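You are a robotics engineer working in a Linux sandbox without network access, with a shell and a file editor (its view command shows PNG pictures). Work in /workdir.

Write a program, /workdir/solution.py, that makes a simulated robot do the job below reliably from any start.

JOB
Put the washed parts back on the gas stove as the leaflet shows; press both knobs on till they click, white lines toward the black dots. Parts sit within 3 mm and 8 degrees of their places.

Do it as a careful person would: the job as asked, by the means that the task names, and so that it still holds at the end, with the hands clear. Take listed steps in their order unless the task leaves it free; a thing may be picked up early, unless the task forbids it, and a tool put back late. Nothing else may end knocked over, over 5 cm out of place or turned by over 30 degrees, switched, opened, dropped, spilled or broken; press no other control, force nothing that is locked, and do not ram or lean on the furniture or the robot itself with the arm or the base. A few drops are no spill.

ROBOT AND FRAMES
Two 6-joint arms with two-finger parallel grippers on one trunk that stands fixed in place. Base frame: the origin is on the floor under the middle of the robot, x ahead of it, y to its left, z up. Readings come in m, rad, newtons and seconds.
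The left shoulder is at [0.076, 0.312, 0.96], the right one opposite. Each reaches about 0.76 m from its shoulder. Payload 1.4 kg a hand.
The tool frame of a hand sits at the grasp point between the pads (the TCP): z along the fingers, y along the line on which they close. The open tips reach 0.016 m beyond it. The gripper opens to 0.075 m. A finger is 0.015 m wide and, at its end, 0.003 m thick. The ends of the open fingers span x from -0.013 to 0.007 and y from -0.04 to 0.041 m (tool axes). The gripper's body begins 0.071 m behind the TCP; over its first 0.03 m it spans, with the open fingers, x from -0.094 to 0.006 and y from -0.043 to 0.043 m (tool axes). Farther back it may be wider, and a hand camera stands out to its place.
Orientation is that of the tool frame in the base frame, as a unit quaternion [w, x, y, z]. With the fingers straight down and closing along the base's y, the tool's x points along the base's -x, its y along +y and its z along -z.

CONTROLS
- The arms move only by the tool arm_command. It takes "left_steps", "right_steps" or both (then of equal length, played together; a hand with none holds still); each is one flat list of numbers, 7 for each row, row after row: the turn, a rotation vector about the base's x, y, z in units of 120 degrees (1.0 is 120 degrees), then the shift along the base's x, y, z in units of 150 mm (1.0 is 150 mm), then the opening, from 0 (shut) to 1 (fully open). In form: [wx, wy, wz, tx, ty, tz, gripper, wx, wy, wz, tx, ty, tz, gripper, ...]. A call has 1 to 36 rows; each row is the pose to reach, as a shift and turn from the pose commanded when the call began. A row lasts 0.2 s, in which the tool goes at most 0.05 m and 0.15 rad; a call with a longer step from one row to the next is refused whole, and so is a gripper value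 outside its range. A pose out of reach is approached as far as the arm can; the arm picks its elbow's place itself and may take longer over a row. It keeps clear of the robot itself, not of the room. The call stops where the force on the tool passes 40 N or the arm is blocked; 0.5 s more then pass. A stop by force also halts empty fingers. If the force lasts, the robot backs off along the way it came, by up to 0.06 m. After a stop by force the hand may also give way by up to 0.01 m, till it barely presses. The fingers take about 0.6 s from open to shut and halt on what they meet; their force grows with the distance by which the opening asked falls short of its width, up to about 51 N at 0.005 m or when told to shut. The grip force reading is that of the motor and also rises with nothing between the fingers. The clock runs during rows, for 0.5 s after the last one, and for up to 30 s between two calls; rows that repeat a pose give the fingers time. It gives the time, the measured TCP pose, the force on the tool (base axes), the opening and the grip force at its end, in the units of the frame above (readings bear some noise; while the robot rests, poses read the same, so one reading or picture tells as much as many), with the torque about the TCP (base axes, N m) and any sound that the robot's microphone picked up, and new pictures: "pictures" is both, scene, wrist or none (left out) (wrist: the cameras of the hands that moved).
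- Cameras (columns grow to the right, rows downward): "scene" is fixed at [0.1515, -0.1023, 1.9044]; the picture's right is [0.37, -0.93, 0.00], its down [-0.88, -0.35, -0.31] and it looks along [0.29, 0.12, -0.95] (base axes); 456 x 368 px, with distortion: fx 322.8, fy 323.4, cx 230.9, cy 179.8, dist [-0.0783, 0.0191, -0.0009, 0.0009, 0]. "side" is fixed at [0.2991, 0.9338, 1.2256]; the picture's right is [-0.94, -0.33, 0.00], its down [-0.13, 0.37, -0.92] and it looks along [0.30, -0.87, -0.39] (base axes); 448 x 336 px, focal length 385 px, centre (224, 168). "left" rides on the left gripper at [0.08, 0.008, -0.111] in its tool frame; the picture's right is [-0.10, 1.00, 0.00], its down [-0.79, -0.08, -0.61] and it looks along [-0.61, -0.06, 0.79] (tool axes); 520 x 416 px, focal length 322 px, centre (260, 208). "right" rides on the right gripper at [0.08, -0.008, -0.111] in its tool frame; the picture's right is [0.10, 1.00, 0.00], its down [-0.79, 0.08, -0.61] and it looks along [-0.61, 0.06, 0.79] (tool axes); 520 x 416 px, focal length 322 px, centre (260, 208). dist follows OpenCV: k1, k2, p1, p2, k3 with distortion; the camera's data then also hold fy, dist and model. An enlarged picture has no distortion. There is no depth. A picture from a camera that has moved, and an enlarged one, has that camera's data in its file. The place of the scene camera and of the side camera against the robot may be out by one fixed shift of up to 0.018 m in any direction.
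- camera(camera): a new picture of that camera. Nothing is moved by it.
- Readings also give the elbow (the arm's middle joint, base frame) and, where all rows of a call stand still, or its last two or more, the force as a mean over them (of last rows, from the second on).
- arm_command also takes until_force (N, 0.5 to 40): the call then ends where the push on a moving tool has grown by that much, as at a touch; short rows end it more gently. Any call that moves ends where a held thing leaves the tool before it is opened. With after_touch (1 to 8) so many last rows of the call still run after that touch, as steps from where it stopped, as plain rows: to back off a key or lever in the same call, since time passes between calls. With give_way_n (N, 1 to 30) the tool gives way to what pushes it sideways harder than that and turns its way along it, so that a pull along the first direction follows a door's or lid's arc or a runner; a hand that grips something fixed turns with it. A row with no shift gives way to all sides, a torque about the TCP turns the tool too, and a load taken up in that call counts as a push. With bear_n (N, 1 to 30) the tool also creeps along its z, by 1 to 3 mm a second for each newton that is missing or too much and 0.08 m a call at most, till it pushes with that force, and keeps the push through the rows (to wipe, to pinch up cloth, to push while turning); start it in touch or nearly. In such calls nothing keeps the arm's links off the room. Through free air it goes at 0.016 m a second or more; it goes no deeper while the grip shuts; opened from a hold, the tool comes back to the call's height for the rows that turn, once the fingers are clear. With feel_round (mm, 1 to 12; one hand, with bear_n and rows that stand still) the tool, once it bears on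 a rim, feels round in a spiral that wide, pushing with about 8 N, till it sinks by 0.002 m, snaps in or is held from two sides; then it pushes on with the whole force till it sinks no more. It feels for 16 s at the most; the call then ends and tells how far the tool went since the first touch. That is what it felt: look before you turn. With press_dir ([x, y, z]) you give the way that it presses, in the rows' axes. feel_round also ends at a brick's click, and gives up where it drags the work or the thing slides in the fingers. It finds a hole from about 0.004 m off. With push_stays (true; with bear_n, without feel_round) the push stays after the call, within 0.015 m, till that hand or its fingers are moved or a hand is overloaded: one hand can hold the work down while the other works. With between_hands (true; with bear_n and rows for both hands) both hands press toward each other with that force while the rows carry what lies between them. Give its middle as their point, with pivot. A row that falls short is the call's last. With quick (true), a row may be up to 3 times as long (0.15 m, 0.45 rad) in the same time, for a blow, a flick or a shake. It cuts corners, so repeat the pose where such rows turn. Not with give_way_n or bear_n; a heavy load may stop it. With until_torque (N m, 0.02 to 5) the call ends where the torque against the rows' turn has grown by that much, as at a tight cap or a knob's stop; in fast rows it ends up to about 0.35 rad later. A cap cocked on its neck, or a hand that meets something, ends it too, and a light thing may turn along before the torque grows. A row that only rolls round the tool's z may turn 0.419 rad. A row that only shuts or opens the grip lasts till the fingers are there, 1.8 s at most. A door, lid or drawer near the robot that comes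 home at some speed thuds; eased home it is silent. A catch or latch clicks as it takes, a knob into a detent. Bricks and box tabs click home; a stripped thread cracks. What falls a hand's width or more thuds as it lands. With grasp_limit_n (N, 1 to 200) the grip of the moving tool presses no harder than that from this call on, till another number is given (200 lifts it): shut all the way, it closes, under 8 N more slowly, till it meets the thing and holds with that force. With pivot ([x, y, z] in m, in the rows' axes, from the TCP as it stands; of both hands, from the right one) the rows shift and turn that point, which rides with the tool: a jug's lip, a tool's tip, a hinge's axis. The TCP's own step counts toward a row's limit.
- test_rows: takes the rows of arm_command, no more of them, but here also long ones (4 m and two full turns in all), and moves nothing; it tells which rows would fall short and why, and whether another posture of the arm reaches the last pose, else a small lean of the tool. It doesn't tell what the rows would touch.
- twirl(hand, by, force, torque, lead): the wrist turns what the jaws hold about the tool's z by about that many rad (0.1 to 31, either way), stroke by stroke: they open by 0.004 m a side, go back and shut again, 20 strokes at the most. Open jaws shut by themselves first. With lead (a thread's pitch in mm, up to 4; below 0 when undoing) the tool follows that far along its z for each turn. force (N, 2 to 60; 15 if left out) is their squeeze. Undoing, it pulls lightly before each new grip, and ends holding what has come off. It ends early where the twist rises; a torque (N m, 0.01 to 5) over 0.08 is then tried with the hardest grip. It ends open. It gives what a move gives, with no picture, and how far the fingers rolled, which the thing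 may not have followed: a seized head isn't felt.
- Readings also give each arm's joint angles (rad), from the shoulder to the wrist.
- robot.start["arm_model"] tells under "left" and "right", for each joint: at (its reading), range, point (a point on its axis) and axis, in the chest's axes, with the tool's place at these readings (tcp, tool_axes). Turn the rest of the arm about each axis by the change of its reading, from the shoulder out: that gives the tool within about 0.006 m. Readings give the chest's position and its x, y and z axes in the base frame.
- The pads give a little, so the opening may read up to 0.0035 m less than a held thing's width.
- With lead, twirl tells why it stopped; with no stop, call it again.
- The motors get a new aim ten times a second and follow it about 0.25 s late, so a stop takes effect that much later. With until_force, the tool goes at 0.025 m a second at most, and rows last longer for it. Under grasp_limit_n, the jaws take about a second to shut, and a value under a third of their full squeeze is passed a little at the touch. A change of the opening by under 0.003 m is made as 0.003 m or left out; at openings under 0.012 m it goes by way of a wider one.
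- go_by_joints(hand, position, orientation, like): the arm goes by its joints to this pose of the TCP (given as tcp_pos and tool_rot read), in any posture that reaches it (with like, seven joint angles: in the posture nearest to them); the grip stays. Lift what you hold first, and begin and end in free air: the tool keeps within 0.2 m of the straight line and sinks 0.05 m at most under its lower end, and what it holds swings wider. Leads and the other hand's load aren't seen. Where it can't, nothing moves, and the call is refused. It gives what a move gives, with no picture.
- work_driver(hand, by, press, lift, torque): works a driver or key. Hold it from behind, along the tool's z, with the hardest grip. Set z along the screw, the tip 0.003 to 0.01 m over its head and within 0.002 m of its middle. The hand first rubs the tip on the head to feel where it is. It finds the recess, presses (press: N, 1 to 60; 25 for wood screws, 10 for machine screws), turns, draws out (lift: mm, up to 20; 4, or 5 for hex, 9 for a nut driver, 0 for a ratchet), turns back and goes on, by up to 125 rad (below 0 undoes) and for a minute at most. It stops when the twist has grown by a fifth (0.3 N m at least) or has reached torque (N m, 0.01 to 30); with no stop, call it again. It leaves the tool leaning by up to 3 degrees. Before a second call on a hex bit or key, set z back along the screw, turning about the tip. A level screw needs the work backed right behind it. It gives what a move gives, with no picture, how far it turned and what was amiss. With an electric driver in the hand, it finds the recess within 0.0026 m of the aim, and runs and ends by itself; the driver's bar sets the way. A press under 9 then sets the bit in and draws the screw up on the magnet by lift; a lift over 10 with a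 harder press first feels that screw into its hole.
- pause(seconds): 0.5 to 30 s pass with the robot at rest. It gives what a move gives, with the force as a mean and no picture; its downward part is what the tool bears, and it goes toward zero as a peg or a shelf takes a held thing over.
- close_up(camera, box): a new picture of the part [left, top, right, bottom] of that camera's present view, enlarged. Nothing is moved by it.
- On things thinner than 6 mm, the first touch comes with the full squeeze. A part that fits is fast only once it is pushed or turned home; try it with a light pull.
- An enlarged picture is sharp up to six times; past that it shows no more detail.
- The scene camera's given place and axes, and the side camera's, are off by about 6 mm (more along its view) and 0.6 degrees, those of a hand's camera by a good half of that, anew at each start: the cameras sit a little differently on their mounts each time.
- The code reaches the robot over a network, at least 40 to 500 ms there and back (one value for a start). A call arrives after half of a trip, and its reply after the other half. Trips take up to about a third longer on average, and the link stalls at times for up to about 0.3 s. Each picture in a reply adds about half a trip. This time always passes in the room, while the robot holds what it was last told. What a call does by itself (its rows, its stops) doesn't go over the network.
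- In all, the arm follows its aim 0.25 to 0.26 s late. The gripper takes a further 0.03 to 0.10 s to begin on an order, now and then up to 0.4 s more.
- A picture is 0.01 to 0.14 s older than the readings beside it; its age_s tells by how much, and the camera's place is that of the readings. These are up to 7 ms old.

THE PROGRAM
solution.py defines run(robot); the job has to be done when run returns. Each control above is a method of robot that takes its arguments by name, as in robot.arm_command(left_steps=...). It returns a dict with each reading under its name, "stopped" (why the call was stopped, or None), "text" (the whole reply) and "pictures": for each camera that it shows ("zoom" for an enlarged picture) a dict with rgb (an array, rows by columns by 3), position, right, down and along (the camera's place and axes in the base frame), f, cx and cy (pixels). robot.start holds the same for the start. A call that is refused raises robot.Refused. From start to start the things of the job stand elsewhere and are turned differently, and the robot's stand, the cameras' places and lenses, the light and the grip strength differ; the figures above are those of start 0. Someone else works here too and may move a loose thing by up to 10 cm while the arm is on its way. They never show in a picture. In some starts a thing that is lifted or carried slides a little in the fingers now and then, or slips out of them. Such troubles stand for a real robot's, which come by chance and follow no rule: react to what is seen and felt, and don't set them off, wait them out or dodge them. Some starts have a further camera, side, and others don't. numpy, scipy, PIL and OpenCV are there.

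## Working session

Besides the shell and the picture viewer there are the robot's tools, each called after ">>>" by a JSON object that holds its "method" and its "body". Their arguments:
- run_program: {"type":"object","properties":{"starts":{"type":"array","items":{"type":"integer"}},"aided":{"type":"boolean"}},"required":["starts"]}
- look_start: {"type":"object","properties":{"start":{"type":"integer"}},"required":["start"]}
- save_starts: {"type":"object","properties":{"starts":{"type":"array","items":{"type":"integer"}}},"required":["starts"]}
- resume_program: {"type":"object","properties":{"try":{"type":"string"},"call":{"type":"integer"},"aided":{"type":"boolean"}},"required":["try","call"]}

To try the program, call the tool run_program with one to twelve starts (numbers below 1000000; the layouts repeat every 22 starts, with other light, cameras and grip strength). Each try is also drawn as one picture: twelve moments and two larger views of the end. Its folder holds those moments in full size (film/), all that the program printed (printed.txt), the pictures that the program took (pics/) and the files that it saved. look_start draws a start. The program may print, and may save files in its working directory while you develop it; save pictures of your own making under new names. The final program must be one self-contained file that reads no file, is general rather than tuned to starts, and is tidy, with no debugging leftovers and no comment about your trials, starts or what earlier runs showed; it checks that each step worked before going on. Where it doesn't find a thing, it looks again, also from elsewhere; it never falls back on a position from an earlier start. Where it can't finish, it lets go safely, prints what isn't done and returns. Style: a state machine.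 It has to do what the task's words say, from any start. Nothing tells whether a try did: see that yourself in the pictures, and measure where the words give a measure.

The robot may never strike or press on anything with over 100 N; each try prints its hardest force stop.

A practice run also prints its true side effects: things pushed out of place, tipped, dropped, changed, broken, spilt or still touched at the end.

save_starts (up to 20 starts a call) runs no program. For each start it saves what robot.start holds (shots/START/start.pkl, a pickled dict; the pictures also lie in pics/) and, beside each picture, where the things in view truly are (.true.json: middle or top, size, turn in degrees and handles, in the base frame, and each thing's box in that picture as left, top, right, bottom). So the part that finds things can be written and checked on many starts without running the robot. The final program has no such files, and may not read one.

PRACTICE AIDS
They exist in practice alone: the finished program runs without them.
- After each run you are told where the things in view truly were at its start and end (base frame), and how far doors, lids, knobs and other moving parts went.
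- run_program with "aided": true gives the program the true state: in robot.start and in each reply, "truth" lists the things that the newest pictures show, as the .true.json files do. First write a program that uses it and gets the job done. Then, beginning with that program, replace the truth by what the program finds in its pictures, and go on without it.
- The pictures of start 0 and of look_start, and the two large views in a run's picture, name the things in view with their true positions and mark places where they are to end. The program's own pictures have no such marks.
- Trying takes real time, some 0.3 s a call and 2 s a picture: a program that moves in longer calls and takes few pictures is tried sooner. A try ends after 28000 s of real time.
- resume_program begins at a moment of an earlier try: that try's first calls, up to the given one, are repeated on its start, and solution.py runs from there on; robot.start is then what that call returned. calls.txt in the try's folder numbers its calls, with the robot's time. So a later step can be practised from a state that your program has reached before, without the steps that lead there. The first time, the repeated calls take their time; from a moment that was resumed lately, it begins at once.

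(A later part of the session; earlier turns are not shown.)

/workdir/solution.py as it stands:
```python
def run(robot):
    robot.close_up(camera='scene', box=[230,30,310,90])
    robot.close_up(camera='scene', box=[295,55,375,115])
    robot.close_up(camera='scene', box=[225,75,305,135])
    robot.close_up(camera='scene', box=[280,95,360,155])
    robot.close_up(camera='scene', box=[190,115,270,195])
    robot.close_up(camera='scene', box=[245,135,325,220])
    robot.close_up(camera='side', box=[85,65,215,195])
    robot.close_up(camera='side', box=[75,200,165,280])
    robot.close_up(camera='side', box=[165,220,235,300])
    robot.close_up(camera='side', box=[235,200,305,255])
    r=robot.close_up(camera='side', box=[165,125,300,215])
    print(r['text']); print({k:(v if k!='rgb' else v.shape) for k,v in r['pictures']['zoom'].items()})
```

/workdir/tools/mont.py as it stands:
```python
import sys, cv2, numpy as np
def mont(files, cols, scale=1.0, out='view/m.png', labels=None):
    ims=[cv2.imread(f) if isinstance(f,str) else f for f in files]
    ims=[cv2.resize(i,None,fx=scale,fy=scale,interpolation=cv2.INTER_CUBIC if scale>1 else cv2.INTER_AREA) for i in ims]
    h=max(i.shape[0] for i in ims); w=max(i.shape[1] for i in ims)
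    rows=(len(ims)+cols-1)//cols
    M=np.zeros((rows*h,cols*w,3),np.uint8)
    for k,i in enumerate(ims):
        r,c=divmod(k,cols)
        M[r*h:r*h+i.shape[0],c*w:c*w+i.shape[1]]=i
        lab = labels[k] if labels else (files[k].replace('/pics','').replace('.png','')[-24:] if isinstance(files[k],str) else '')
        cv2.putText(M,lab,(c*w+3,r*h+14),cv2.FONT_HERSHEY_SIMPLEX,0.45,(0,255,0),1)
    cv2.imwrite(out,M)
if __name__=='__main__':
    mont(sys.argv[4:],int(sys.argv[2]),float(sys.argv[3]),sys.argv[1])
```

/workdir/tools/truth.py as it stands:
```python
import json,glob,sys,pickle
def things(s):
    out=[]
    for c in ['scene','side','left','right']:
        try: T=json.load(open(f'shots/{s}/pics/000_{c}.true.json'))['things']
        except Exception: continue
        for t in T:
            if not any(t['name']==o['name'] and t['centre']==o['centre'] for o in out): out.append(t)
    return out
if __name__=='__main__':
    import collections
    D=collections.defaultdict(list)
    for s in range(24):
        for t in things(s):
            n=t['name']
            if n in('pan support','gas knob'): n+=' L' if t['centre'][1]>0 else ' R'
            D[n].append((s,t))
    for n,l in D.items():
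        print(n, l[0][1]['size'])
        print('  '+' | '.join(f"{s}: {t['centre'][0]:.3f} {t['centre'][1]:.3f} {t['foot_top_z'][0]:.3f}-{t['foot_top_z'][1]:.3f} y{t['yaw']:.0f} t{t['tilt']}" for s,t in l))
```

View /workdir/view/m.png

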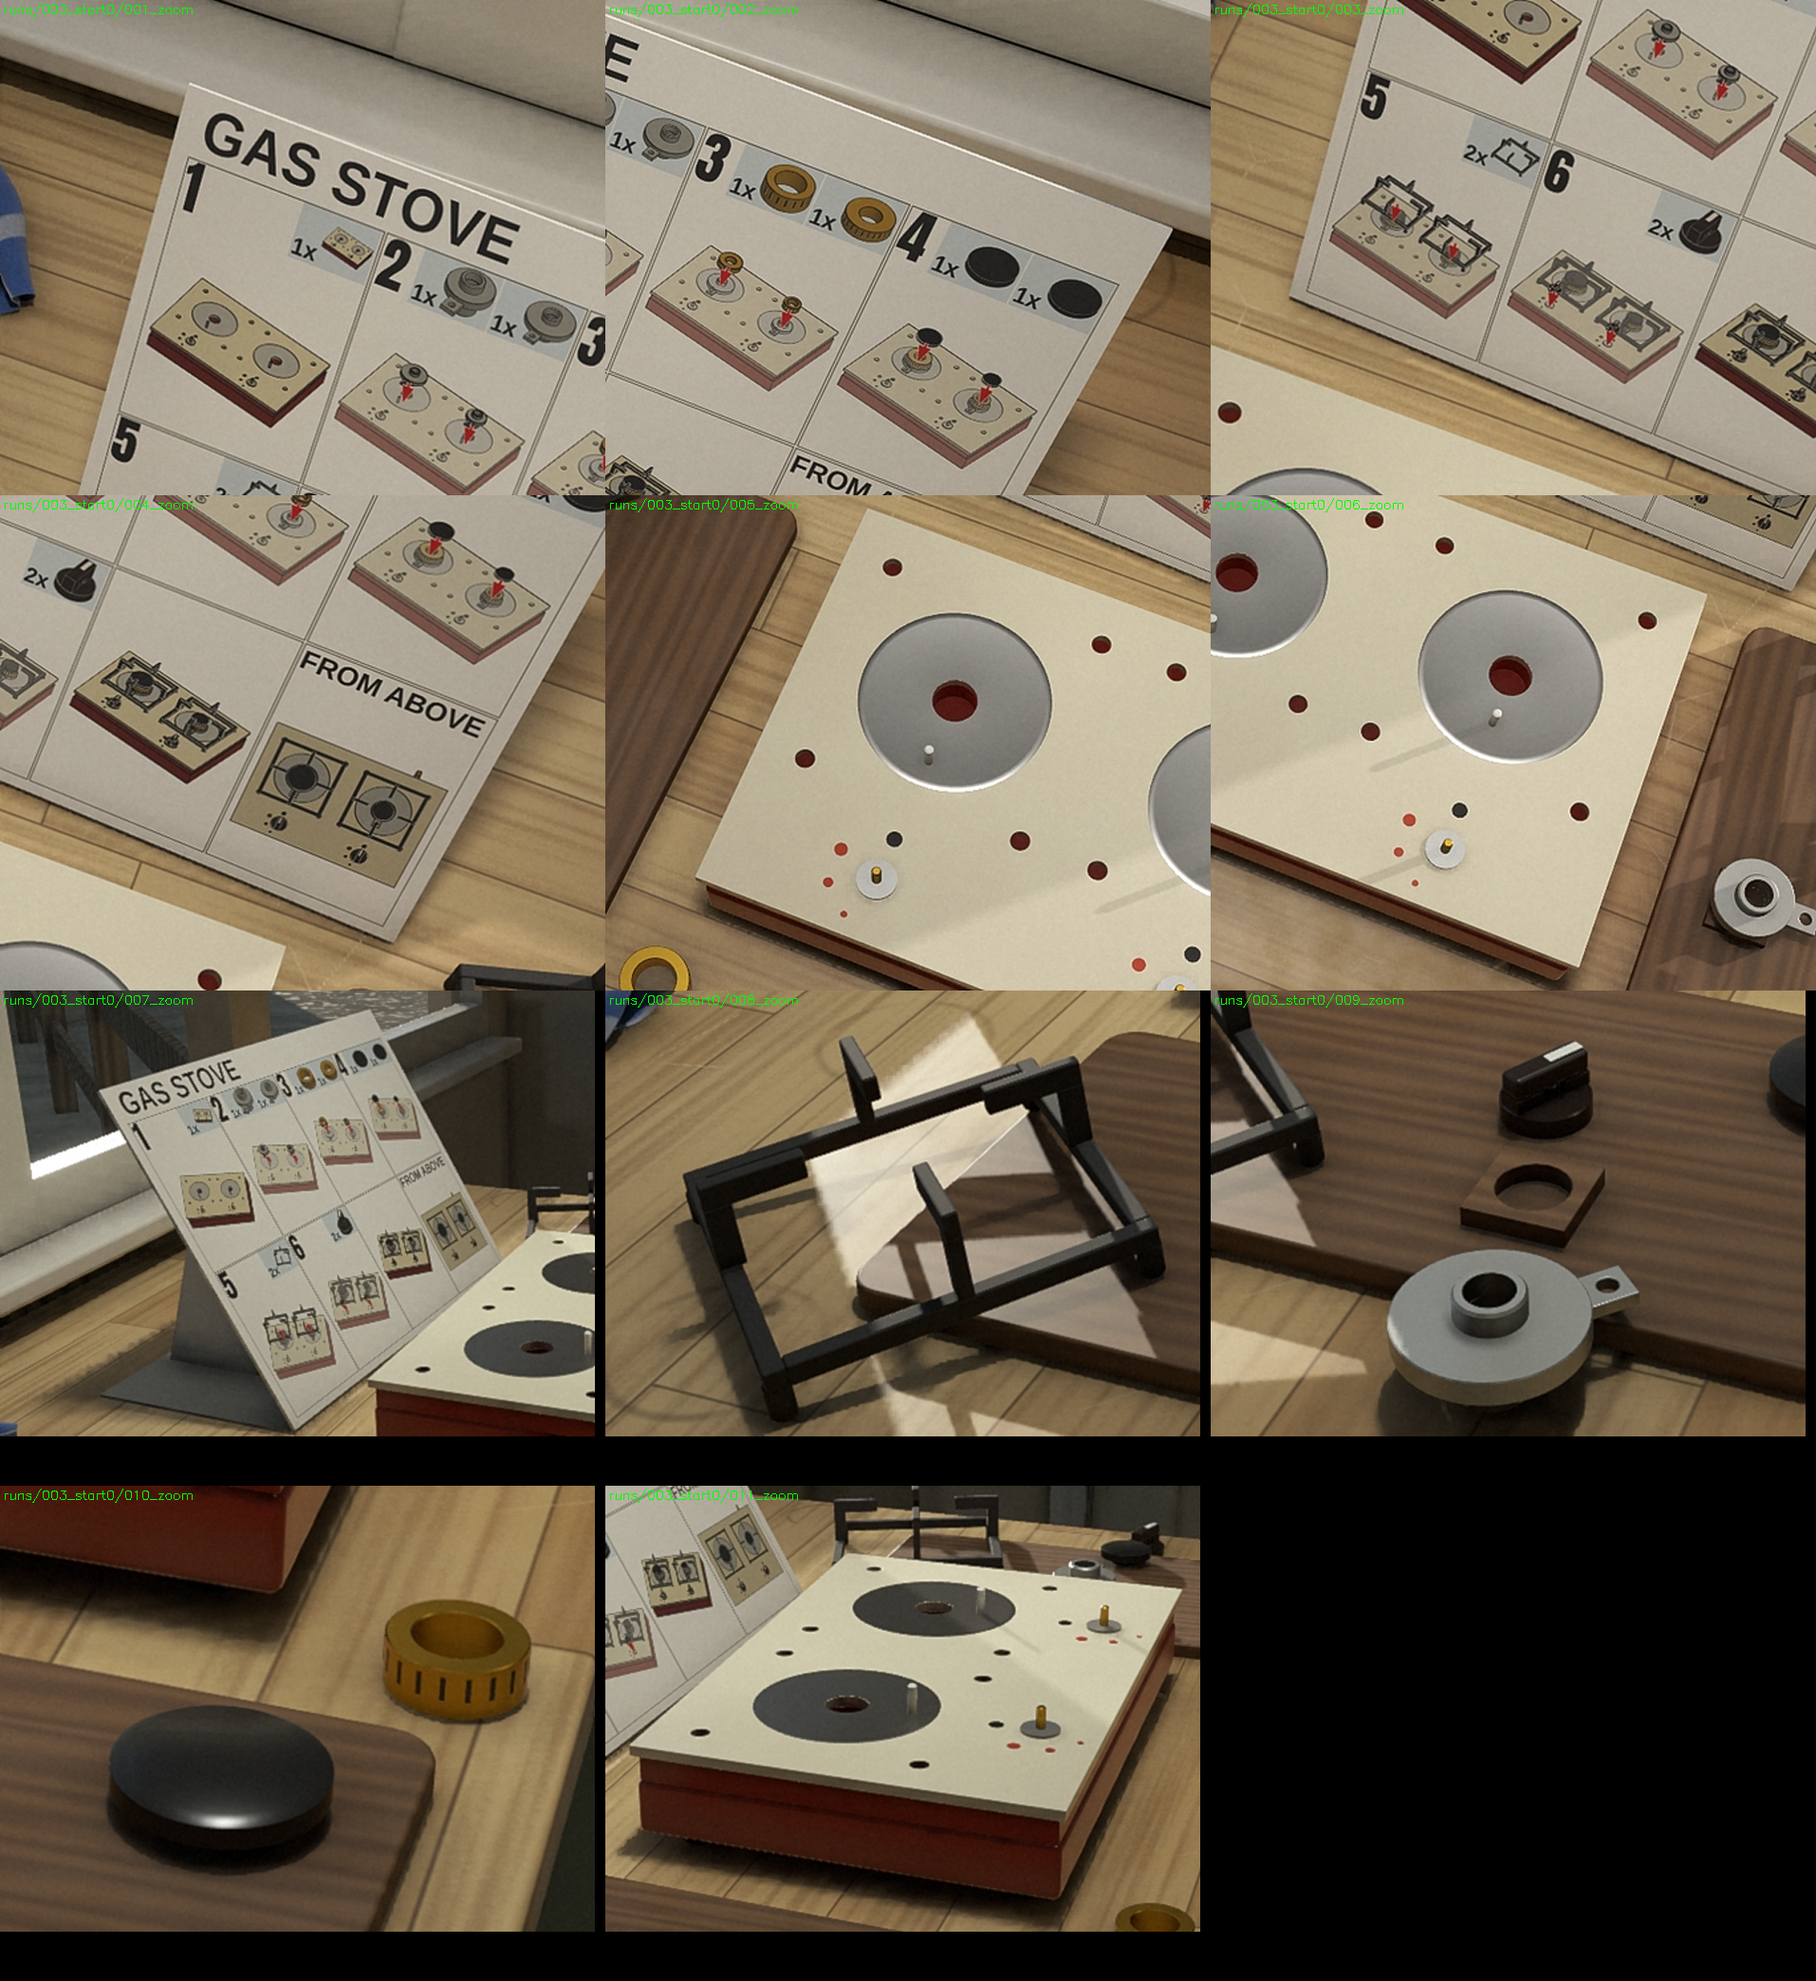

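>>> {"method": "look_start", "body": {"start": 12}}

```text
t: 0.0
left_tcp_pos: [0.2753, 0.4405, 1.0207]
left_tool_rot: [0.0, -0.003, 1.0, 0.005]
left_contact_force: [0.0, 1.3, -0.1]
left_moment: [-0.03, 0.0, 0.0]
left_grip_width: 0.075
left_gripper_force: 0.0
left_joint angles: [-0.492, 0.093, 0.0, 1.566, 1.478, 1.58, -0.487]
left_elbow: [0.0988, 0.3209, 1.2229]
right_tcp_pos: [0.244, -0.4846, 0.9914]
right_tool_rot: [-0.003, 0.002, 1.0, -0.003]
right_contact_force: [-0.1, -0.9, 0.3]
right_moment: [0.0, 0.01, 0.01]
right_grip_width: 0.075
right_gripper_force: 0.0
right_joint angles: [-0.675, 0.082, 0.0, 1.696, 1.365, 1.58, -0.672]
right_elbow: [0.093, -0.326, 1.2228]
chest position: [-0.0002, 0.0, 0.9601]
chest axes: [[1.0, 0.0, 0.0], [0.0, 1.0, 0.0], [0.0, 0.0, 1.0]]
pictures: runs/004_start12/pics/000_scene.png, runs/004_start12/pics/000_right.png, runs/004_start12/pics/000_left.png, runs/004_start12/pics/000_side.png
```

```bash
cd /workdir
python3 -c "
import sys; sys.path.insert(0,'tools')
from truth import *
import json
for s in (3,7): print([t for t in things(s) if t['name']=='gas stove'])
names=set()
for s in range(40):
    for t in things(s): names.add((t['name'],tuple(t['size']),tuple(k for k in t if k not in ('name','centre','size','yaw','tilt','foot_top_z','box'))))
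print(names)
"
```

```text
[{'name': 'gas stove', 'centre': [0.6, -0.1, 0.784], 'size': [0.38, 0.278, 0.089], 'yaw': -90.0, 'tilt': 0, 'foot_top_z': [0.74, 0.829], 'box': [212, 102, 358, 235]}]
[{'name': 'gas stove', 'centre': [0.6, -0.05, 0.784], 'size': [0.38, 0.278, 0.089], 'yaw': -90.0, 'tilt': 0, 'foot_top_z': [0.74, 0.829], 'box': [197, 112, 328, 245]}]
{('stove parts board', (0.21, 0.33, 0.02), ()), ('large burner body', (0.066, 0.083, 0.039), ()), ('small burner crown', (0.042, 0.042, 0.016), ()), ('small burner body', (0.05, 0.067, 0.039), ()), ('large burner crown', (0.058, 0.058, 0.016), ()), ('small burner cap', (0.044, 0.044, 0.014), ()), ('pan support', (0.146, 0.146, 0.058), ()), ('gas stove', (0.38, 0.278, 0.089), ()), ('large burner cap', (0.06, 0.06, 0.014), ()), ('gas knob', (0.036, 0.036, 0.024), ()), ('burner parts board', (0.21, 0.33, 0.02), ())}
```

```bash
cd /workdir; python3 tools/mont.py view/m.png 2 1.6 runs/004_start12/pics/000_{scene,side,left,right}.png
```

```text
(no output)
```

View /workdir/view/m.png

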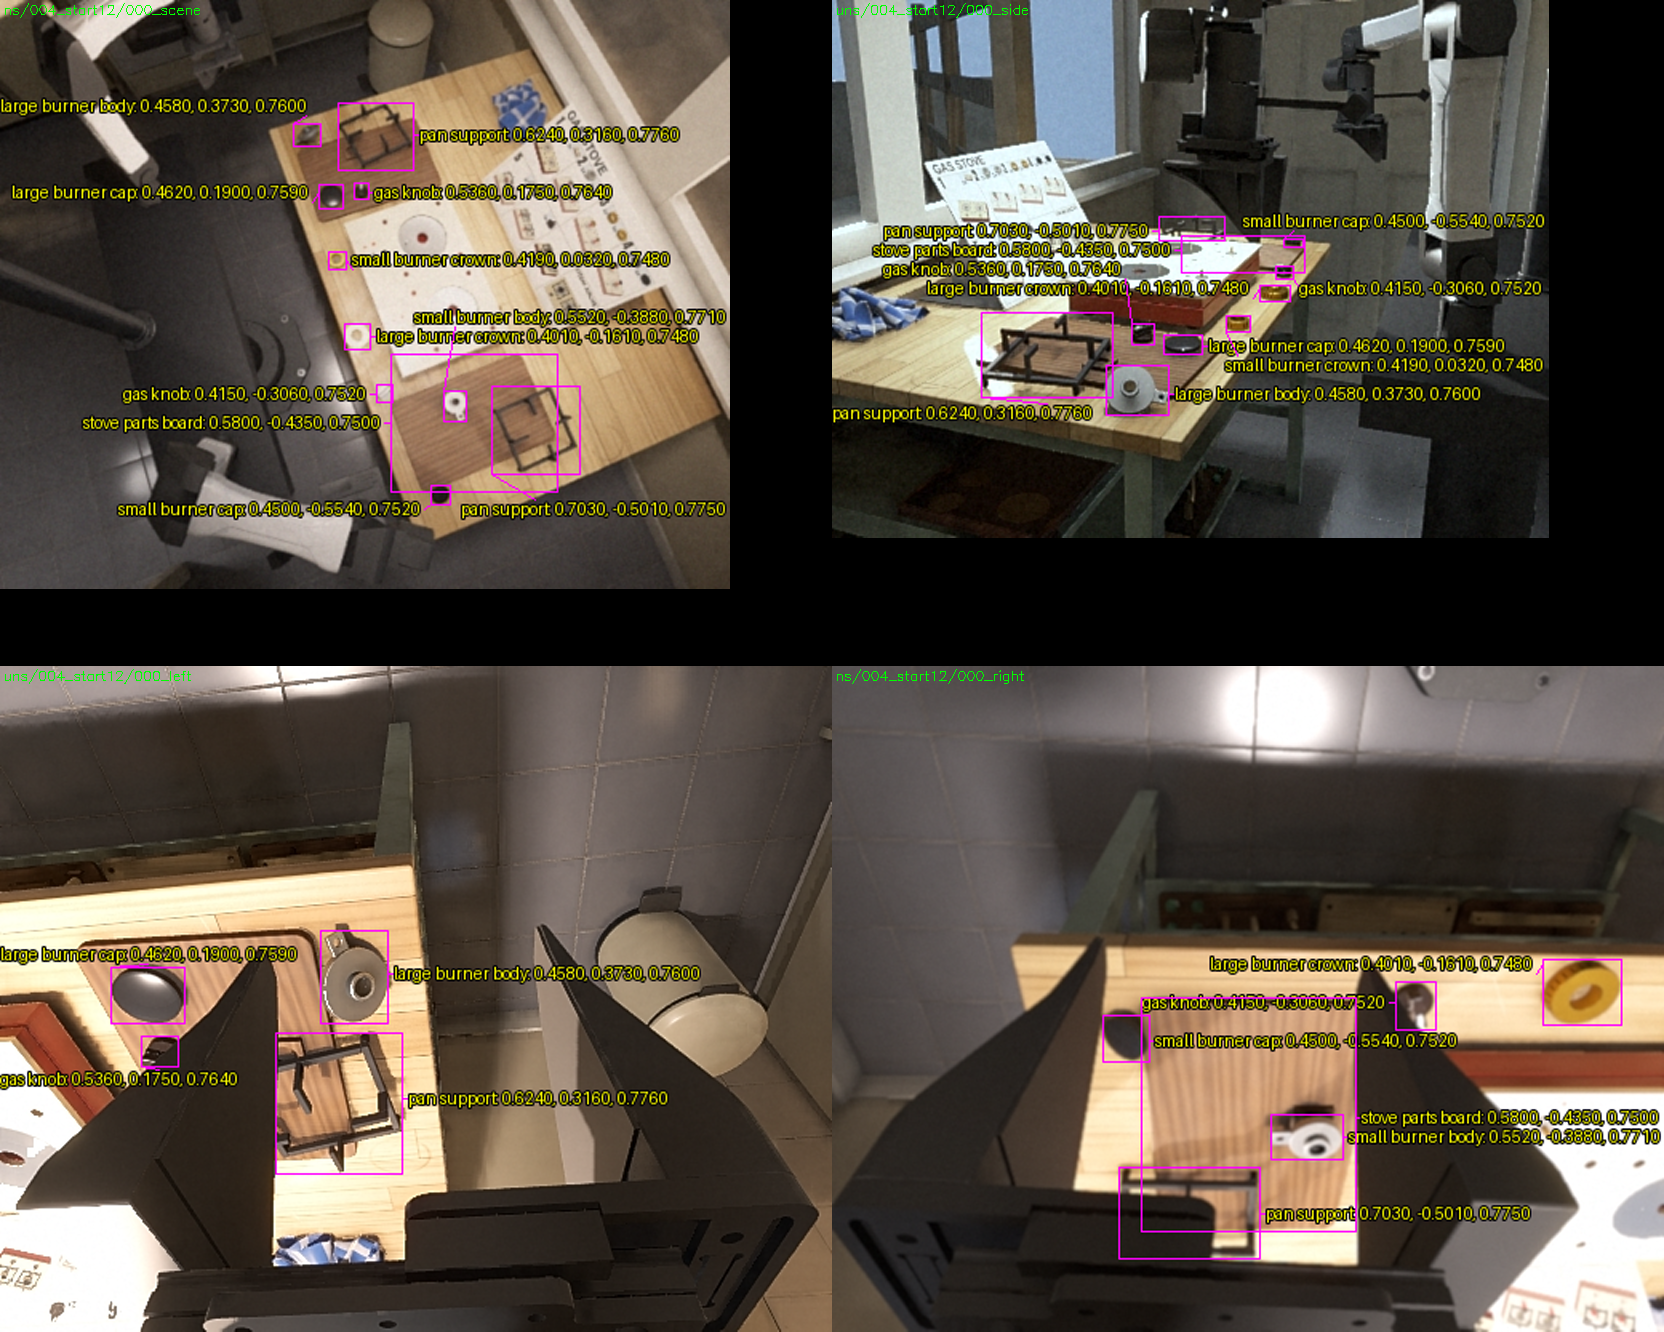

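```bash
cd /workdir; cat > tools/lib.py <<'E'
import json,glob,cv2,numpy as np,pickle
from scipy.spatial.transform import Rotation as Rot
np.set_printoptions(precision=4,suppress=True,linewidth=200)
def load(path):
    path=path.replace('.png','').replace('.json','')
    p=json.load(open(path+'.json')); 
    for k in ('position','right','down','along'): p[k]=np.array(p[k],float)
    p['rgb']=cv2.imread(path+'.png')[:,:,::-1].copy()
    return p
def camR(p):
    R=np.stack([p['right'],p['down'],p['along']],1); u,_,v=np.linalg.svd(R); return u@v
def proj(p,X):
    c=(np.atleast_2d(X)-p['position'])@camR(p)
    return np.stack([p['f']*c[:,0]/c[:,2]+p['cx'],p['f']*c[:,1]/c[:,2]+p['cy']],1)
def back(p,uv,z):
    uv=np.atleast_2d(uv).astype(float)
    d=np.stack([(uv[:,0]-p['cx'])/p['f'],(uv[:,1]-p['cy'])/p['f'],np.ones(len(uv))],1)@camR(p).T
    return p['position']+d*((z-p['position'][2])/d[:,2])[:,None]
E
cat > /tmp/a.py <<'E'
import sys; sys.path.insert(0,'tools')
from lib import *
for n in ('005','006'):
    p=load(f'runs/003_start0/pics/{n}_zoom')
    g=cv2.cvtColor(p['rgb'],cv2.COLOR_RGB2LAB).astype(float)
    m=((g[...,0]<110)|(g[...,1]>150)).astype(np.uint8)
    N,L,S,C=cv2.connectedComponentsWithStats(m)
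    for i in range(1,N):
        if 10<S[i,4]<2000:
            X=back(p,C[i],0.805)[0]
            print(n,C[i].round(1),X, 'dia',round(2*np.sqrt(S[i,4]/np.pi)*np.linalg.norm(X-p['position'])/p['f']*1000,1))
E
python3 /tmp/a.py
```

```text
005 [257.5  11.9] [0.7299 0.1056 0.805 ] dia 8.2
005 [374.5  33.2] [0.7471 0.0093 0.805 ] dia 19.6
005 [434.5  13.6] [ 0.7825 -0.0304  0.805 ] dia 19.8
005 [451.8   5.1] [ 0.7952 -0.0412  0.805 ] dia 7.8
005 [303.   28.5] [0.7295 0.0653 0.805 ] dia 4.3
005 [325.   36.5] [0.7293 0.046  0.805 ] dia 4.3
005 [358.   48.5] [0.729 0.017 0.805] dia 4.3
005 [215.6  53.9] [0.6814 0.1234 0.805 ] dia 11.2
005 [257.9 112.9] [0.6448 0.072  0.805 ] dia 20.1
005 [373. 112.] [ 0.6799 -0.0139  0.805 ] dia 11.2
005 [429.5 132.9] [ 0.6794 -0.0624  0.805 ] dia 11.3
005 [262.7 154.4] [0.6124 0.0551 0.805 ] dia 26.4
005 [435.5 184.9] [ 0.6386 -0.0817  0.805 ] dia 7.5
005 [149.9 197.7] [0.5447 0.1244 0.805 ] dia 11.5
005 [242.9 198.5] [0.5712 0.0559 0.805 ] dia 6.7
005 [217.1 258.6] [0.5169 0.056  0.805 ] dia 9.1
005 [311.8 259.8] [ 0.5433 -0.0129  0.805 ] dia 11.4
005 [177. 266.] [0.4997 0.0827 0.805 ] dia 7.3
005 [370.  282.1] [ 0.5428 -0.0614  0.805 ] dia 11.4
005 [203.7 287.1] [0.4913 0.0568 0.805 ] dia 6.7
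005 [167.2 290.9] [0.478  0.0819 0.805 ] dia 5.5
005 [179.2 314.8] [0.4634 0.0659 0.805 ] dia 3.6
005 [441.6 345.2] [ 0.5151 -0.1298  0.805 ] dia 9.2
005 [ 18.6 346.8] [0.3942 0.1702 0.805 ] dia 3.3
005 [ 61.2 360.2] [0.3965 0.1357 0.805 ] dia 6.5
005 [ 36.4 361.4] [0.3887 0.1528 0.805 ] dia 23.3
005 [401.3 353. ] [ 0.4978 -0.1033  0.805 ] dia 7.5
005 [  6.7 369. ] [0.3748 0.1714 0.805 ] dia 4.8
006 [67.5 24. ] [0.6572 0.0282 0.805 ] dia 12.1
006 [227.2   1.3] [ 0.7283 -0.0922  0.805 ] dia 3.6
006 [357.3  44. ] [ 0.7313 -0.2083  0.805 ] dia 28.1
006 [351.5   4.2] [ 0.7653 -0.1926  0.805 ] dia 4.8
006 [369.2   2.5] [ 0.7725 -0.2063  0.805 ] dia 7.7
006 [429.6   6.5] [ 0.7881 -0.2558  0.805 ] dia 16.6
006 [444.   25.6] [ 0.7752 -0.2722  0.805 ] dia 7.0
006 [122.8  18. ] [ 0.6801 -0.0139  0.805 ] dia 11.3
006 [416.3  20.1] [ 0.7715 -0.2487  0.805 ] dia 9.6
006 [397.9  23.2] [ 0.7628 -0.2349  0.805 ] dia 3.7
006 [175.8  37.5] [ 0.6796 -0.0623  0.805 ] dia 11.3
006 [448.2  55.6] [ 0.7495 -0.2833  0.805 ] dia 9.6
006 [19.3 57.8] [0.6125 0.0552 0.805 ] dia 26.4
006 [428.8  60.3] [ 0.7392 -0.2692  0.805 ] dia 3.3
006 [233.6  87.8] [ 0.6539 -0.1231  0.805 ] dia 16.0
006 [328.4  93.9] [ 0.6781 -0.1991  0.805 ] dia 11.7
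006 [ 1.9 99. ] [0.5719 0.0551 0.805 ] dia 5.7
006 [225.2 135.4] [ 0.6105 -0.1303  0.805 ] dia 26.7
006 [345.1 163.4] [ 0.6238 -0.2307  0.805 ] dia 10.5
006 [294. 140.] [ 0.6278 -0.1849  0.805 ] dia 3.5
006 [ 65.4 156.7] [ 0.5434 -0.013   0.805 ] dia 11.5
006 [212.2 170.3] [ 0.5772 -0.1302  0.805 ] dia 6.1
006 [119.8 177.5] [ 0.5429 -0.0613  0.805 ] dia 11.5
006 [332.7 196.5] [ 0.5922 -0.2298  0.805 ] dia 4.3
006 [187.  236.8] [ 0.5151 -0.1297  0.805 ] dia 9.2
006 [277.4 238. ] [ 0.5414 -0.1985  0.805 ] dia 11.4
006 [149.1 244. ] [ 0.4979 -0.1031  0.805 ] dia 7.5
006 [176.4 265.6] [ 0.489  -0.1297  0.805 ] dia 6.1
006 [141.  268.2] [ 0.4763 -0.1039  0.805 ] dia 5.4
006 [412.4 299.3] [ 0.5327 -0.3153  0.805 ] dia 18.1
006 [153.6 291.6] [ 0.4617 -0.1199  0.805 ] dia 3.3
006 [403.5 308.8] [ 0.5225 -0.3109  0.805 ] dia 12.0
006 [447.6 318.8] [ 0.5277 -0.346   0.805 ] dia 8.1
006 [ 49.9 370.1] [ 0.371  -0.0652  0.805 ] dia 3.4
```

```bash
cd /workdir; cat > /tmp/a.py <<'E'
import sys; sys.path.insert(0,'tools')
from lib import *
for i in (0,1,2,7):
    s=pickle.load(open(f'shots/{i}/start.pkl','rb'))
    for h in ('left','right'):
        m=s['arm_model'][h]
        P=np.array(m['point']);A=np.array(m['axis']);at=np.array(m['at'])
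        # zero config
        def fk(q):
            R=np.eye(3);t=np.zeros(3);pts=[];ax=[]
            for k in range(7):
                pts.append(R@P[k]+t); ax.append(R@A[k])
                if k==2: continue
                Rk=Rot.from_rotvec(A[k]/np.linalg.norm(A[k])*(q[k]-at[k])).as_matrix()
                t=t+R@(P[k]-Rk@P[k]); R=R@Rk
            return R@np.array(m['tcp'])+t, R@np.array(m['tool_axes']).T,np.array(pts),np.array(ax)
        p,R,pts,ax=fk([0,0,0,np.pi/2,np.pi/2,np.pi/2,0])
        print(i,h,p,R.round(3).ravel()); 
        if i==0: print(np.hstack([pts,ax]))
E
python3 /tmp/a.py
```

```text
0 left [0.281  0.3    0.0837] [-1. -0. -0. -0.  1. -0. -0. -0. -1.]
[[ 0.06    0.3    -0.0409  0.      0.     -1.    ]
 [ 0.08    0.3     0.     -0.      1.      0.    ]
 [ 0.08    0.3     0.      0.      0.      0.    ]
 [ 0.08    0.3     0.264  -0.      1.      0.    ]
 [ 0.325   0.3     0.324  -0.      1.      0.    ]
 [ 0.3645  0.3     0.25    1.      0.     -0.0001]
 [ 0.325   0.3     0.2147  0.      0.0001  1.    ]]
0 right [ 0.281  -0.3     0.0838] [-1. -0.  0.  0.  1. -0. -0. -0. -1.]
[[ 0.06   -0.3    -0.0409  0.      0.      1.    ]
 [ 0.08   -0.3     0.     -0.      1.      0.    ]
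 [ 0.08   -0.3     0.      0.      0.      0.    ]
 [ 0.08   -0.2999  0.264  -0.      1.     -0.    ]
 [ 0.325  -0.3     0.3241 -0.      1.      0.    ]
 [ 0.3645 -0.3     0.25   -1.     -0.     -0.    ]
 [ 0.325  -0.2999  0.2148  0.     -0.     -1.    ]]
1 left [0.281  0.3    0.0837] [-1.  0.  0.  0.  1.  0.  0.  0. -1.]
1 right [ 0.2809 -0.3     0.0837] [-1.  0.  0.  0.  1.  0.  0. -0. -1.]
2 left [0.281  0.3    0.0837] [-1. -0.  0. -0.  1. -0. -0. -0. -1.]
2 right [ 0.281  -0.3     0.0837] [-1.  0. -0.  0.  1. -0.  0. -0. -1.]
7 left [0.281  0.3    0.0837] [-1.  0.  0. -0.  1.  0. -0.  0. -1.]
7 right [ 0.281  -0.3     0.0837] [-1. -0.  0. -0.  1.  0.  0.  0. -1.]
```

```bash
cd /workdir; cat > tools/kin.py <<'E'
import numpy as np
from scipy.spatial.transform import Rotation as Rot
def tool_rot(heading,tilt,roll=0.0):
    "fingers lean by tilt toward heading"
    return Rot.from_euler('z',heading).as_matrix()@Rot.from_euler('y',-tilt).as_matrix()@Rot.from_euler('x',roll).as_matrix()@np.diag([-1.,1,-1])
def ik(hand,p,R):
    s=1 if hand=='left' else -1
    w=p-0.044*R[:,0]-0.1663*R[:,2]-np.array([0.06,0.3*s,0.96])
    az=np.arctan2(w[1],w[0]); 
    Rl=Rot.from_euler('z',-az).as_matrix()@R
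    z=Rl[:,2]
    side=np.arcsin(np.clip(z[1],-1,1)); pitch=np.arctan2(z[0],-z[2])
    r=np.hypot(w[0],w[1])-0.02-0.074*np.sin(pitch); h=w[2]+0.074*np.cos(pitch)
    d=np.hypot(r,h); L1,L2=0.264,np.hypot(.245,.06)
    if d>L1+L2: return None,d
    a=np.arccos(np.clip((L1**2+d*d-L2**2)/(2*L1*d),-1,1)); b=np.arccos(np.clip((L1**2+L2**2-d*d)/(2*L1*L2),-1,1))
    q2=np.pi/2-np.arctan2(h,r)-a
    q4=np.pi-b+np.arctan2(.06,.245)
    q5=np.pi/2-(q2+q4-np.pi/2)-pitch
    R0=Rot.from_euler('y',-pitch).as_matrix()@Rot.from_euler('x',side).as_matrix()@np.diag([-1.,1,-1])
    M=R0.T@Rl; roll=np.arctan2(M[1,0],M[0,0])
    return np.array([-s*az,q2,0,q4,q5,np.pi/2+s*side,-s*roll]),d
if __name__=='__main__':
    print(ik('left',np.array([0.2542, 0.4711, 1.0152]),Rot.from_quat([-0.004,1,0.004,0]).as_matrix()))
    print(ik('right',np.array([0.2682, -0.4548, 0.9917]),Rot.from_quat([0.003,1,-0.006,-0.001]).as_matrix()))
    def mint(hand,p,hd,dm=0.508):
        for t in range(0,80):
            q,d=ik(hand,np.array(p),tool_rot(np.radians(hd),np.radians(t)))
            if q is not None and d<dm and abs(q[6])<2.03 and abs(q[4])<1.52: return t
        return 99
    hs=list(range(-165,181,15))
    print(' '*34,' '.join(f'{h:4d}' for h in hs))
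    for name,hand,p in [('burner y0=0','left',(0.615,0.093,0.83)),('burner y0=-.05','left',(0.615,0.043,0.83)),('burner y0=-.1','left',(0.615,-0.007,0.83)),('same, +5cm','left',(0.615,-0.007,0.88)),('burner y0=0','right',(0.615,-0.093,0.83)),('cross y0=0','right',(0.615,0.093,0.83)),('cross','left',(0.615,-0.143,0.83)),('knob','left',(0.495,-0.007,0.83)),('knob','left',(0.495,0.093,0.83)),('supp near bar','left',(0.545,-0.007,0.83)),('supp left bar','left',(0.615,0.062,0.83)),('body','left',(0.55,0.38,0.77)),('body','left',(0.59,0.46,0.77)),('body','left',(0.43,0.43,0.77)),('cap','right',(0.654,-0.357,0.76)),('knob','right',(0.696,-0.334,0.76)),('crown','right',(0.593,-0.58,0.75)),('crown','left',(0.42,0.03,0.75)),('supp','right',(0.67,-0.48,0.77))]:
        print(f'{name:15s}{hand:6s}{p[0]:.2f} {p[1]:6.2f}',' '.join(f'{mint(hand,p,h):4d}' for h in hs))
E
python3 tools/kin.py
```

```text
(array([-0.62018271,  0.08429432,  0.        ,  1.59773743,  1.45493751,
        1.57732494, -0.61219784]), np.float64(0.4018766285598597))
(array([-0.54491274,  0.0868205 ,  0.        ,  1.68887585,  1.36142032,
        1.58210833, -0.53893807]), np.float64(0.3867054515882534))
                                   -165 -150 -135 -120 -105  -90  -75  -60  -45  -30  -15    0   15   30   45   60   75   90  105  120  135  150  165  180
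burner y0=0    left  0.61   0.09   99   99   99   99   99   78   43   34   31   29   29   30   33   40   62   99   99   99   99   99   99   99   99   99
burner y0=-.05 left  0.61   0.04   99   99   99   99   99   73   47   38   35   33   34   36   40   52   99   99   99   99   99   99   99   99   99   99
burner y0=-.1  left  0.61  -0.01   99   99   99   99   99   74   52   43   40   39   39   43   50   69   99   99   99   99   99   99   99   99   99   99
same, +5cm     left  0.61  -0.01   99   99   99   99   99   75   55   46   42   41   42   46   53   72   99   99   99   99   99   99   99   99   99   99
burner y0=0    right 0.61  -0.09   99   99   99   99   99   99   99   99   62   40   33   30   29   29   31   34   43   78   99   99   99   99   99   99
cross y0=0     right 0.61   0.09   99   99   99   99   99   99   99   99   99   99   78   60   53   51   51   55   64   99   99   99   99   99   99   99
cross          left  0.61  -0.14   99   99   99   99   99   99   75   64   60   60   65   79   99   99   99   99   99   99   99   99   99   99   99   99
knob           left  0.49  -0.01   99    0   99   99   23   18   16   15   15   15   15   16   17   21   99   99   99   99   99   99   99   99   99   99
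knob           left  0.49   0.09   99   99    0    0    0    0    0    1    2    3    3    2    1    0    0    0    0    0   99   99   99   99   99   99
supp near bar  left  0.55  -0.01   99   99   99   99   99   38   30   26   25   24   25   27   31   43   99   99   99   99   99   99   99   99   99   99
supp left bar  left  0.61   0.06   99   99   99   99   99   74   45   37   33   32   32   33   37   47   78   99   99   99   99   99   99   99   99   99
body           left  0.55   0.38   99   99   99   99    0    0    0    0    0    2    3    4    4    4    3    0    0    0    0    0   99   99   99   99
body           left  0.59   0.46   99   99   99   99   99   99   99   99   26   21   19   18   18   18   18   20   24   42   99   99   99   99   99   99
body           left  0.43   0.43   99   99   99   99   99    0    0    0    0    0    0    0    0    0    0    0    0    0    0    0    0   99   99   99
cap            right 0.65  -0.36   99   99   99   99   99   99   99   41   33   29   28   28   29   31   38   63   99   99   99   99   99   99   99   99
knob           right 0.70  -0.33   99   99   99   99   99   99   99   67   48   41   38   37   39   43   53   99   99   99   99   99   99   99   99   99
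crown          right 0.59  -0.58   99   99   99   99   99   57   38   32   30   29   29   31   36   48   99   99   99   99   99   99   99   99   99   99
crown          left  0.42   0.03   99    0    0    0    0    0    0    0    0    0    0    0    0    0    0    0    0   99   99   99   99   99   99   99
supp           right 0.67  -0.48   99   99   99   99   99   99   70   49   41   38   37   39   42   51   77   99   99   99   99   99   99   99   99   99
```

```bash
cd /workdir
cat > tools/exp_base.py <<'E'
import numpy as np, pickle
from scipy.spatial.transform import Rotation as Rot
np.set_printoptions(precision=4,suppress=True,linewidth=200)
def tool_rot(heading,tilt,roll=0.0):
    return Rot.from_euler('z',heading,degrees=True).as_matrix()@Rot.from_euler('y',-tilt,degrees=True).as_matrix()@Rot.from_euler('x',roll,degrees=True).as_matrix()@np.diag([-1.,1,-1])
def q2R(q): return Rot.from_quat([q[1],q[2],q[3],q[0]]).as_matrix()
LOG=[]
class Arm:
    def __init__(s,robot,hand):
        s.robot=robot; s.hand=hand; s.read(robot.start); s.cp=s.p.copy(); s.cR=s.R.copy(); s.g=1.0
    def read(s,r):
        s.r=r; s.p=np.array(r[s.hand+'_tcp_pos']); s.R=q2R(r[s.hand+'_tool_rot']); s.F=np.array(r[s.hand+'_contact_force']); s.w=r[s.hand+'_grip_width']
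    def go(s,p=None,R=None,g=None,hold=1,step=0.03,n=None,say=True,**kw):
        p=s.cp if p is None else np.array(p,float); R=s.cR if R is None else R
        if g is not None: s.g=g
        d=p-s.cp; w=Rot.from_matrix(R@s.cR.T).as_rotvec()
        n=n or int(max(1,np.ceil(np.linalg.norm(d)/step),np.ceil(np.linalg.norm(w)/0.12)))
        rows=[]
        for k in list(range(1,n+1))+[n]*hold: rows+=list(w*k/n/np.radians(120))+list(d*k/n/0.15)+[s.g]
        r=s.robot.arm_command(**{s.hand+'_steps':[float(x) for x in rows]},**kw)
        s.cp=p.copy(); s.cR=R; s.read(r)
        LOG.append({k:v for k,v in r.items() if k!='pictures'}|dict(cp=s.cp,cR=s.cR,hand=s.hand))
        if say: print(s.hand,'t',r['t'],'cmd',s.cp,'err',((s.p-s.cp)*1000).round(1),'rot',np.degrees(Rot.from_matrix(s.R@s.cR.T).as_rotvec()).round(1),'F',s.F,'w',s.w,r['stopped'] or '')
        return r
def zoom(robot,cam,pic,X,size):
    R=np.stack([pic['right'],pic['down'],pic['along']],1); c=(np.array(X)-pic['position'])@R
    u=pic['f']*c[0]/c[2]+pic['cx']; v=pic['f']*c[1]/c[2]+pic['cy']; h=pic['f']*size/2/c[2]
    H,W=pic['rgb'].shape[:2]; hw=h*W/H
    u=np.clip(u,hw,W-hw); v=np.clip(v,h,H-h)
    return robot.close_up(camera=cam,box=[float(u-hw),float(v-h),float(u+hw),float(v+h)])
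def dump(): pickle.dump(LOG,open('log.pkl','wb'))
E
cat tools/exp_base.py > solution.py; cat >> solution.py <<'E'
def run(robot):
    L=Arm(robot,'left'); Rr=Arm(robot,'right')
    L.go([0.42,0.12,0.95],tool_rot(-25,20),pictures='both')
    r=L.go([0.53,0.06,0.92],tool_rot(-25,25),pictures='both')
    print(r['text'])
    r=L.go([0.59,0.06,0.87],tool_rot(-28,38),pictures='both')
    zoom(robot,'side',r['pictures']['side'],L.p+[-0.06,0.03,0.04],0.25)
    zoom(robot,'scene',r['pictures']['scene'],L.p+[-0.06,0.03,0.04],0.25)
    p0=L.cp.copy()
    for ax in range(3):
        for d in (1,2,3,4,6,8,7,6,5,4,2,0,-4,0):
            p=p0.copy(); p[ax]+=d/1000; L.go(p)
    r=L.go(g=0.5,hold=4,pictures='wrist')
    r=L.go(g=0.0,hold=4,pictures='both')
    zoom(robot,'side',r['pictures']['side'],L.p+[-0.02,0.0,0.02],0.14)
    print(r['text'])
    dump()
E
```

```text
(no output)
```

>>> {"method": "run_program", "body": {"starts": [0], "aided": true}}

```text
start 0: the program crashed; ended at 7 s after 3 calls; force stops 0; side effects: none; picture: runs/005_start0/film.png
truly, at the start (base frame, m): large burner body middle [0.519, 0.428, 0.759], turned -44.0 degrees; large burner crown middle [0.43, -0.464, 0.76], turned 14.0 degrees; large burner cap middle [0.453, 0.25, 0.759], turned -91.0 degrees; pan support middle [0.727, 0.363, 0.775], turned 138.0 degrees; small burner body middle [0.552, -0.339, 0.771], turned 0.0 degrees; small burner crown middle [0.408, 0.148, 0.748], turned 69.0 degrees; small burner cap middle [0.543, -0.462, 0.759], turned -91.0 degrees; pan support middle [0.721, -0.421, 0.775], turned -72.0 degrees; gas knob middle [0.559, 0.298, 0.764], turned 149.0 degrees; gas knob middle [0.538, -0.529, 0.752], turned 161.0 degrees; stove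 parts board middle [0.58, -0.385, 0.75], turned -90.0 degrees
truly, at the end (base frame, m): large burner body middle [0.519, 0.428, 0.759], turned -44.0 degrees; large burner crown middle [0.43, -0.464, 0.76], turned 14.0 degrees; large burner cap middle [0.453, 0.25, 0.759], turned -91.0 degrees; pan support middle [0.727, 0.363, 0.775], turned 138.0 degrees; small burner body middle [0.552, -0.339, 0.771], turned 0.0 degrees; small burner crown middle [0.408, 0.148, 0.748], turned 69.0 degrees; small burner cap middle [0.543, -0.462, 0.759], turned -91.0 degrees; pan support middle [0.721, -0.421, 0.775], turned -72.0 degrees; gas knob middle [0.559, 0.298, 0.764], turned 149.0 degrees; gas knob middle [0.538, -0.529, 0.752], turned 161.0 degrees; gas stove middle [0.6, -0.05, 0.784], turned -90.0 degrees; burner parts board middle [0.569, 0.298, 0.75], turned -91.0 degrees; stove leaflet middle [0.884, -0.094, 0.873], turned -93.0 degrees; stove parts board middle [0.58, -0.385, 0.75], turned -90.0 degrees
left t 3.7 cmd [0.42 0.12 0.95] err [-2.2 -0.8  2.5] rot [ 0.   0.2 -0.2] F [-6.9  3.2 -3.5] w 0.075 
left t 5.6 cmd [0.53 0.06 0.92] err [-3.1  2.   2.9] rot [0.  0.2 0. ] F [-7.7  3.9 -1. ] w 0.075 
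t: 5.6
left_tcp_pos: [0.5269, 0.062, 0.9229]
left_tool_rot: [0.21, 0.211, 0.954, -0.047]
left_contact_force: [-7.7, 3.9, -1.0]
left_moment: [-0.04, 0.01, 0.03]
left_grip_width: 0.075
left_gripper_force: 0.2
left_joint angles: [0.473, 0.813, 0.0, 0.925, 0.972, 1.585, 0.035]
left_elbow: [0.2492, 0.2029, 1.1411]
right_tcp_pos: [0.2681, -0.455, 0.9916]
right_tool_rot: [-0.001, 0.004, 1.0, -0.006]
right_contact_force: [0.8, 0.1, 0.7]
right_moment: [-0.01, 0.06, 0.02]
right_grip_width: 0.075
right_gripper_force: 0.1
right_joint angles: [-0.546, 0.087, 0.0, 1.689, 1.361, 1.583, -0.539]
right_elbow: [0.0971, -0.322, 1.223]
left joints allow a turn about the tool's z of: [2.094, -2.094]
chest position: [0.0001, -0.0002, 0.9599]
chest axes: [[1.0, 0.0, 0.0], [0.0, 1.0, 0.0], [0.0, 0.0, 1.0]]
left t 7.1 cmd [0.59 0.06 0.87] err [-1.6  0.   3. ] rot [0.1 0.  0.7] F [-0.2 -0.6  2.8] w 0.075 
Traceback (most recent call last):
  File "solution.py", line 38, in run
    zoom(robot,'side',r['pictures']['side'],L.p+[-0.06,0.03,0.04],0.25)
                      ~~~~~~~~~~~~~^^^^^^^^
KeyError: 'side'
```

```bash
cd /workdir; sed -i "s/r\['pictures'\]\['side'\]/robot.start['pictures']['side']/" solution.py
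```

```text
(no output)
```

>>> {"method": "run_program", "body": {"starts": [0], "aided": true}}

```text
start 0: the program ran to its end; ended at 53 s after 50 calls; force stops 0; side effects: none; picture: runs/006_start0/film.png
truly, at the start (base frame, m): large burner body middle [0.519, 0.428, 0.759], turned -44.0 degrees; large burner crown middle [0.43, -0.464, 0.76], turned 14.0 degrees; large burner cap middle [0.453, 0.25, 0.759], turned -91.0 degrees; pan support middle [0.727, 0.363, 0.775], turned 138.0 degrees; small burner body middle [0.552, -0.339, 0.771], turned 0.0 degrees; small burner crown middle [0.408, 0.148, 0.748], turned 69.0 degrees; small burner cap middle [0.543, -0.462, 0.759], turned -91.0 degrees; pan support middle [0.721, -0.421, 0.775], turned -72.0 degrees; gas knob middle [0.559, 0.298, 0.764], turned 149.0 degrees; gas knob middle [0.538, -0.529, 0.752], turned 161.0 degrees; stove parts board middle [0.58, -0.385, 0.75], turned -90.0 degrees
truly, at the end (base frame, m): large burner body middle [0.519, 0.428, 0.759], turned -44.0 degrees; large burner crown middle [0.43, -0.464, 0.76], turned 14.0 degrees; large burner cap middle [0.453, 0.25, 0.759], turned -91.0 degrees; pan support middle [0.727, 0.363, 0.775], turned 138.0 degrees; small burner body middle [0.552, -0.339, 0.771], turned 0.0 degrees; small burner crown middle [0.408, 0.148, 0.748], turned 69.0 degrees; small burner cap middle [0.543, -0.462, 0.759], turned -91.0 degrees; pan support middle [0.721, -0.421, 0.775], turned -72.0 degrees; gas knob middle [0.559, 0.298, 0.764], turned 149.0 degrees; gas knob middle [0.538, -0.529, 0.752], turned 161.0 degrees; gas stove middle [0.6, -0.05, 0.784], turned -90.0 degrees; burner parts board middle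 [0.569, 0.298, 0.75], turned -91.0 degrees; stove leaflet middle [0.884, -0.094, 0.873], turned -93.0 degrees; stove parts board middle [0.58, -0.385, 0.75], turned -90.0 degrees; breakfast tray middle [0.72, 0.28, 0.52], turned 0.0 degrees
.6 -1.3 -1.7] rot [ 0.  -0.  -0.2] F [-0.9  0.2 -1.8] w 0.075 
left t 37.1 cmd [0.59  0.06  0.872] err [ 0.4 -1.7 -1. ] rot [-0.  -0.1 -0.1] F [ 0.3 -0.7 -0.9] w 0.075 
left t 38.1 cmd [0.59  0.06  0.873] err [ 0.2 -1.3 -1.6] rot [ 0.1 -0.2 -0. ] F [-0.9  0.9 -1.5] w 0.075 
left t 39.1 cmd [0.59  0.06  0.874] err [ 0.2 -1.  -2.4] rot [ 0.1 -0.2 -0. ] F [ 2.3 -0.9 -2.1] w 0.075 
left t 40.1 cmd [0.59  0.06  0.876] err [-0.2 -0.6 -3. ] rot [0.1 0.1 0. ] F [ 0.6 -0.5 -2.6] w 0.075 
left t 41.0 cmd [0.59  0.06  0.878] err [ 0.9 -0.9 -1.9] rot [ 0.1 -0.2 -0. ] F [ 6.  -2.  -1.3] w 0.075 
left t 42.0 cmd [0.59  0.06  0.877] err [ 0.8 -0.6 -1.6] rot [ 0.1 -0.  -0. ] F [ 4.1 -3.   1. ] w 0.075 
left t 43.0 cmd [0.59  0.06  0.876] err [ 0.2  0.  -1.6] rot [0.1 0.1 0.1] F [ 5.  -1.8  1.2] w 0.075 
left t 44.0 cmd [0.59  0.06  0.875] err [-0.6  0.  -2. ] rot [ 0.1  0.2 -0. ] F [ 5.5 -2.   0.7] w 0.075 
left t 45.0 cmd [0.59  0.06  0.874] err [-1.2  0.5 -2. ] rot [ 0.2  0.3 -0. ] F [ 5.6 -2.3  0.4] w 0.075 
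left t 46.0 cmd [0.59  0.06  0.872] err [-1.8  0.8 -1.6] rot [ 0.2  0.3 -0. ] F [ 5.6 -2.4  0.2] w 0.075 
left t 47.0 cmd [0.59 0.06 0.87] err [-1.5  0.4 -0.7] rot [0.3 0.3 0.1] F [ 4.5 -1.7  1.3] w 0.075 
left t 48.0 cmd [0.59  0.06  0.866] err [-1.1 -0.2  1.1] rot [0.1 0.1 0. ] F [ 0.  -0.1  2.3] w 0.075 
left t 49.0 cmd [0.59 0.06 0.87] err [ 0.8 -1.3  0.1] rot [-0.1 -0.2 -0. ] F [-5.2  2.6 -1.1] w 0.075 
left t 50.8 cmd [0.59 0.06 0.87] err [ 0.1 -0.7 -0.6] rot [ 0.1 -0.2 -0. ] F [-2.1  0.9 -1.7] w 0.038 
left t 52.6 cmd [0.59 0.06 0.87] err [ 0.1 -0.7 -0.7] rot [ 0.1 -0.2 -0. ] F [-0.1 -0.3  0.7] w 0.0 
t: 52.6
left_tcp_pos: [0.5901, 0.0593, 0.8693]
left_tool_rot: [0.317, 0.229, 0.917, -0.078]
left_contact_force: [-0.1, -0.3, 0.7]
left_mean force: [-1.22, 0.52, -0.38]
left_moment: [-0.01, 0.03, -0.01]
left_grip_width: 0.0
left_gripper_force: 39.4
left_joint angles: [0.419, 0.864, 0.0, 1.131, 0.482, 1.527, -0.058]
left_elbow: [0.262, 0.2101, 1.1321]
right_tcp_pos: [0.2681, -0.4549, 0.9916]
right_tool_rot: [-0.001, 0.003, 1.0, -0.006]
right_contact_force: [0.1, -0.2, -0.2]
right_mean force: [0.0, -0.07, 0.12]
right_moment: [-0.01, 0.02, 0.03]
right_grip_width: 0.075
right_gripper_force: 0.2
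right_joint angles: [-0.546, 0.087, 0.0, 1.689, 1.361, 1.583, -0.539]
right_elbow: [0.0971, -0.322, 1.223]
left joints allow a turn about the tool's z of: [1.92, -2.094]
chest position: [0.0001, -0.0002, 0.9599]
chest axes: [[1.0, 0.0, 0.0], [0.0, 1.0, 0.0], [0.0, 0.0, 1.0]]
```

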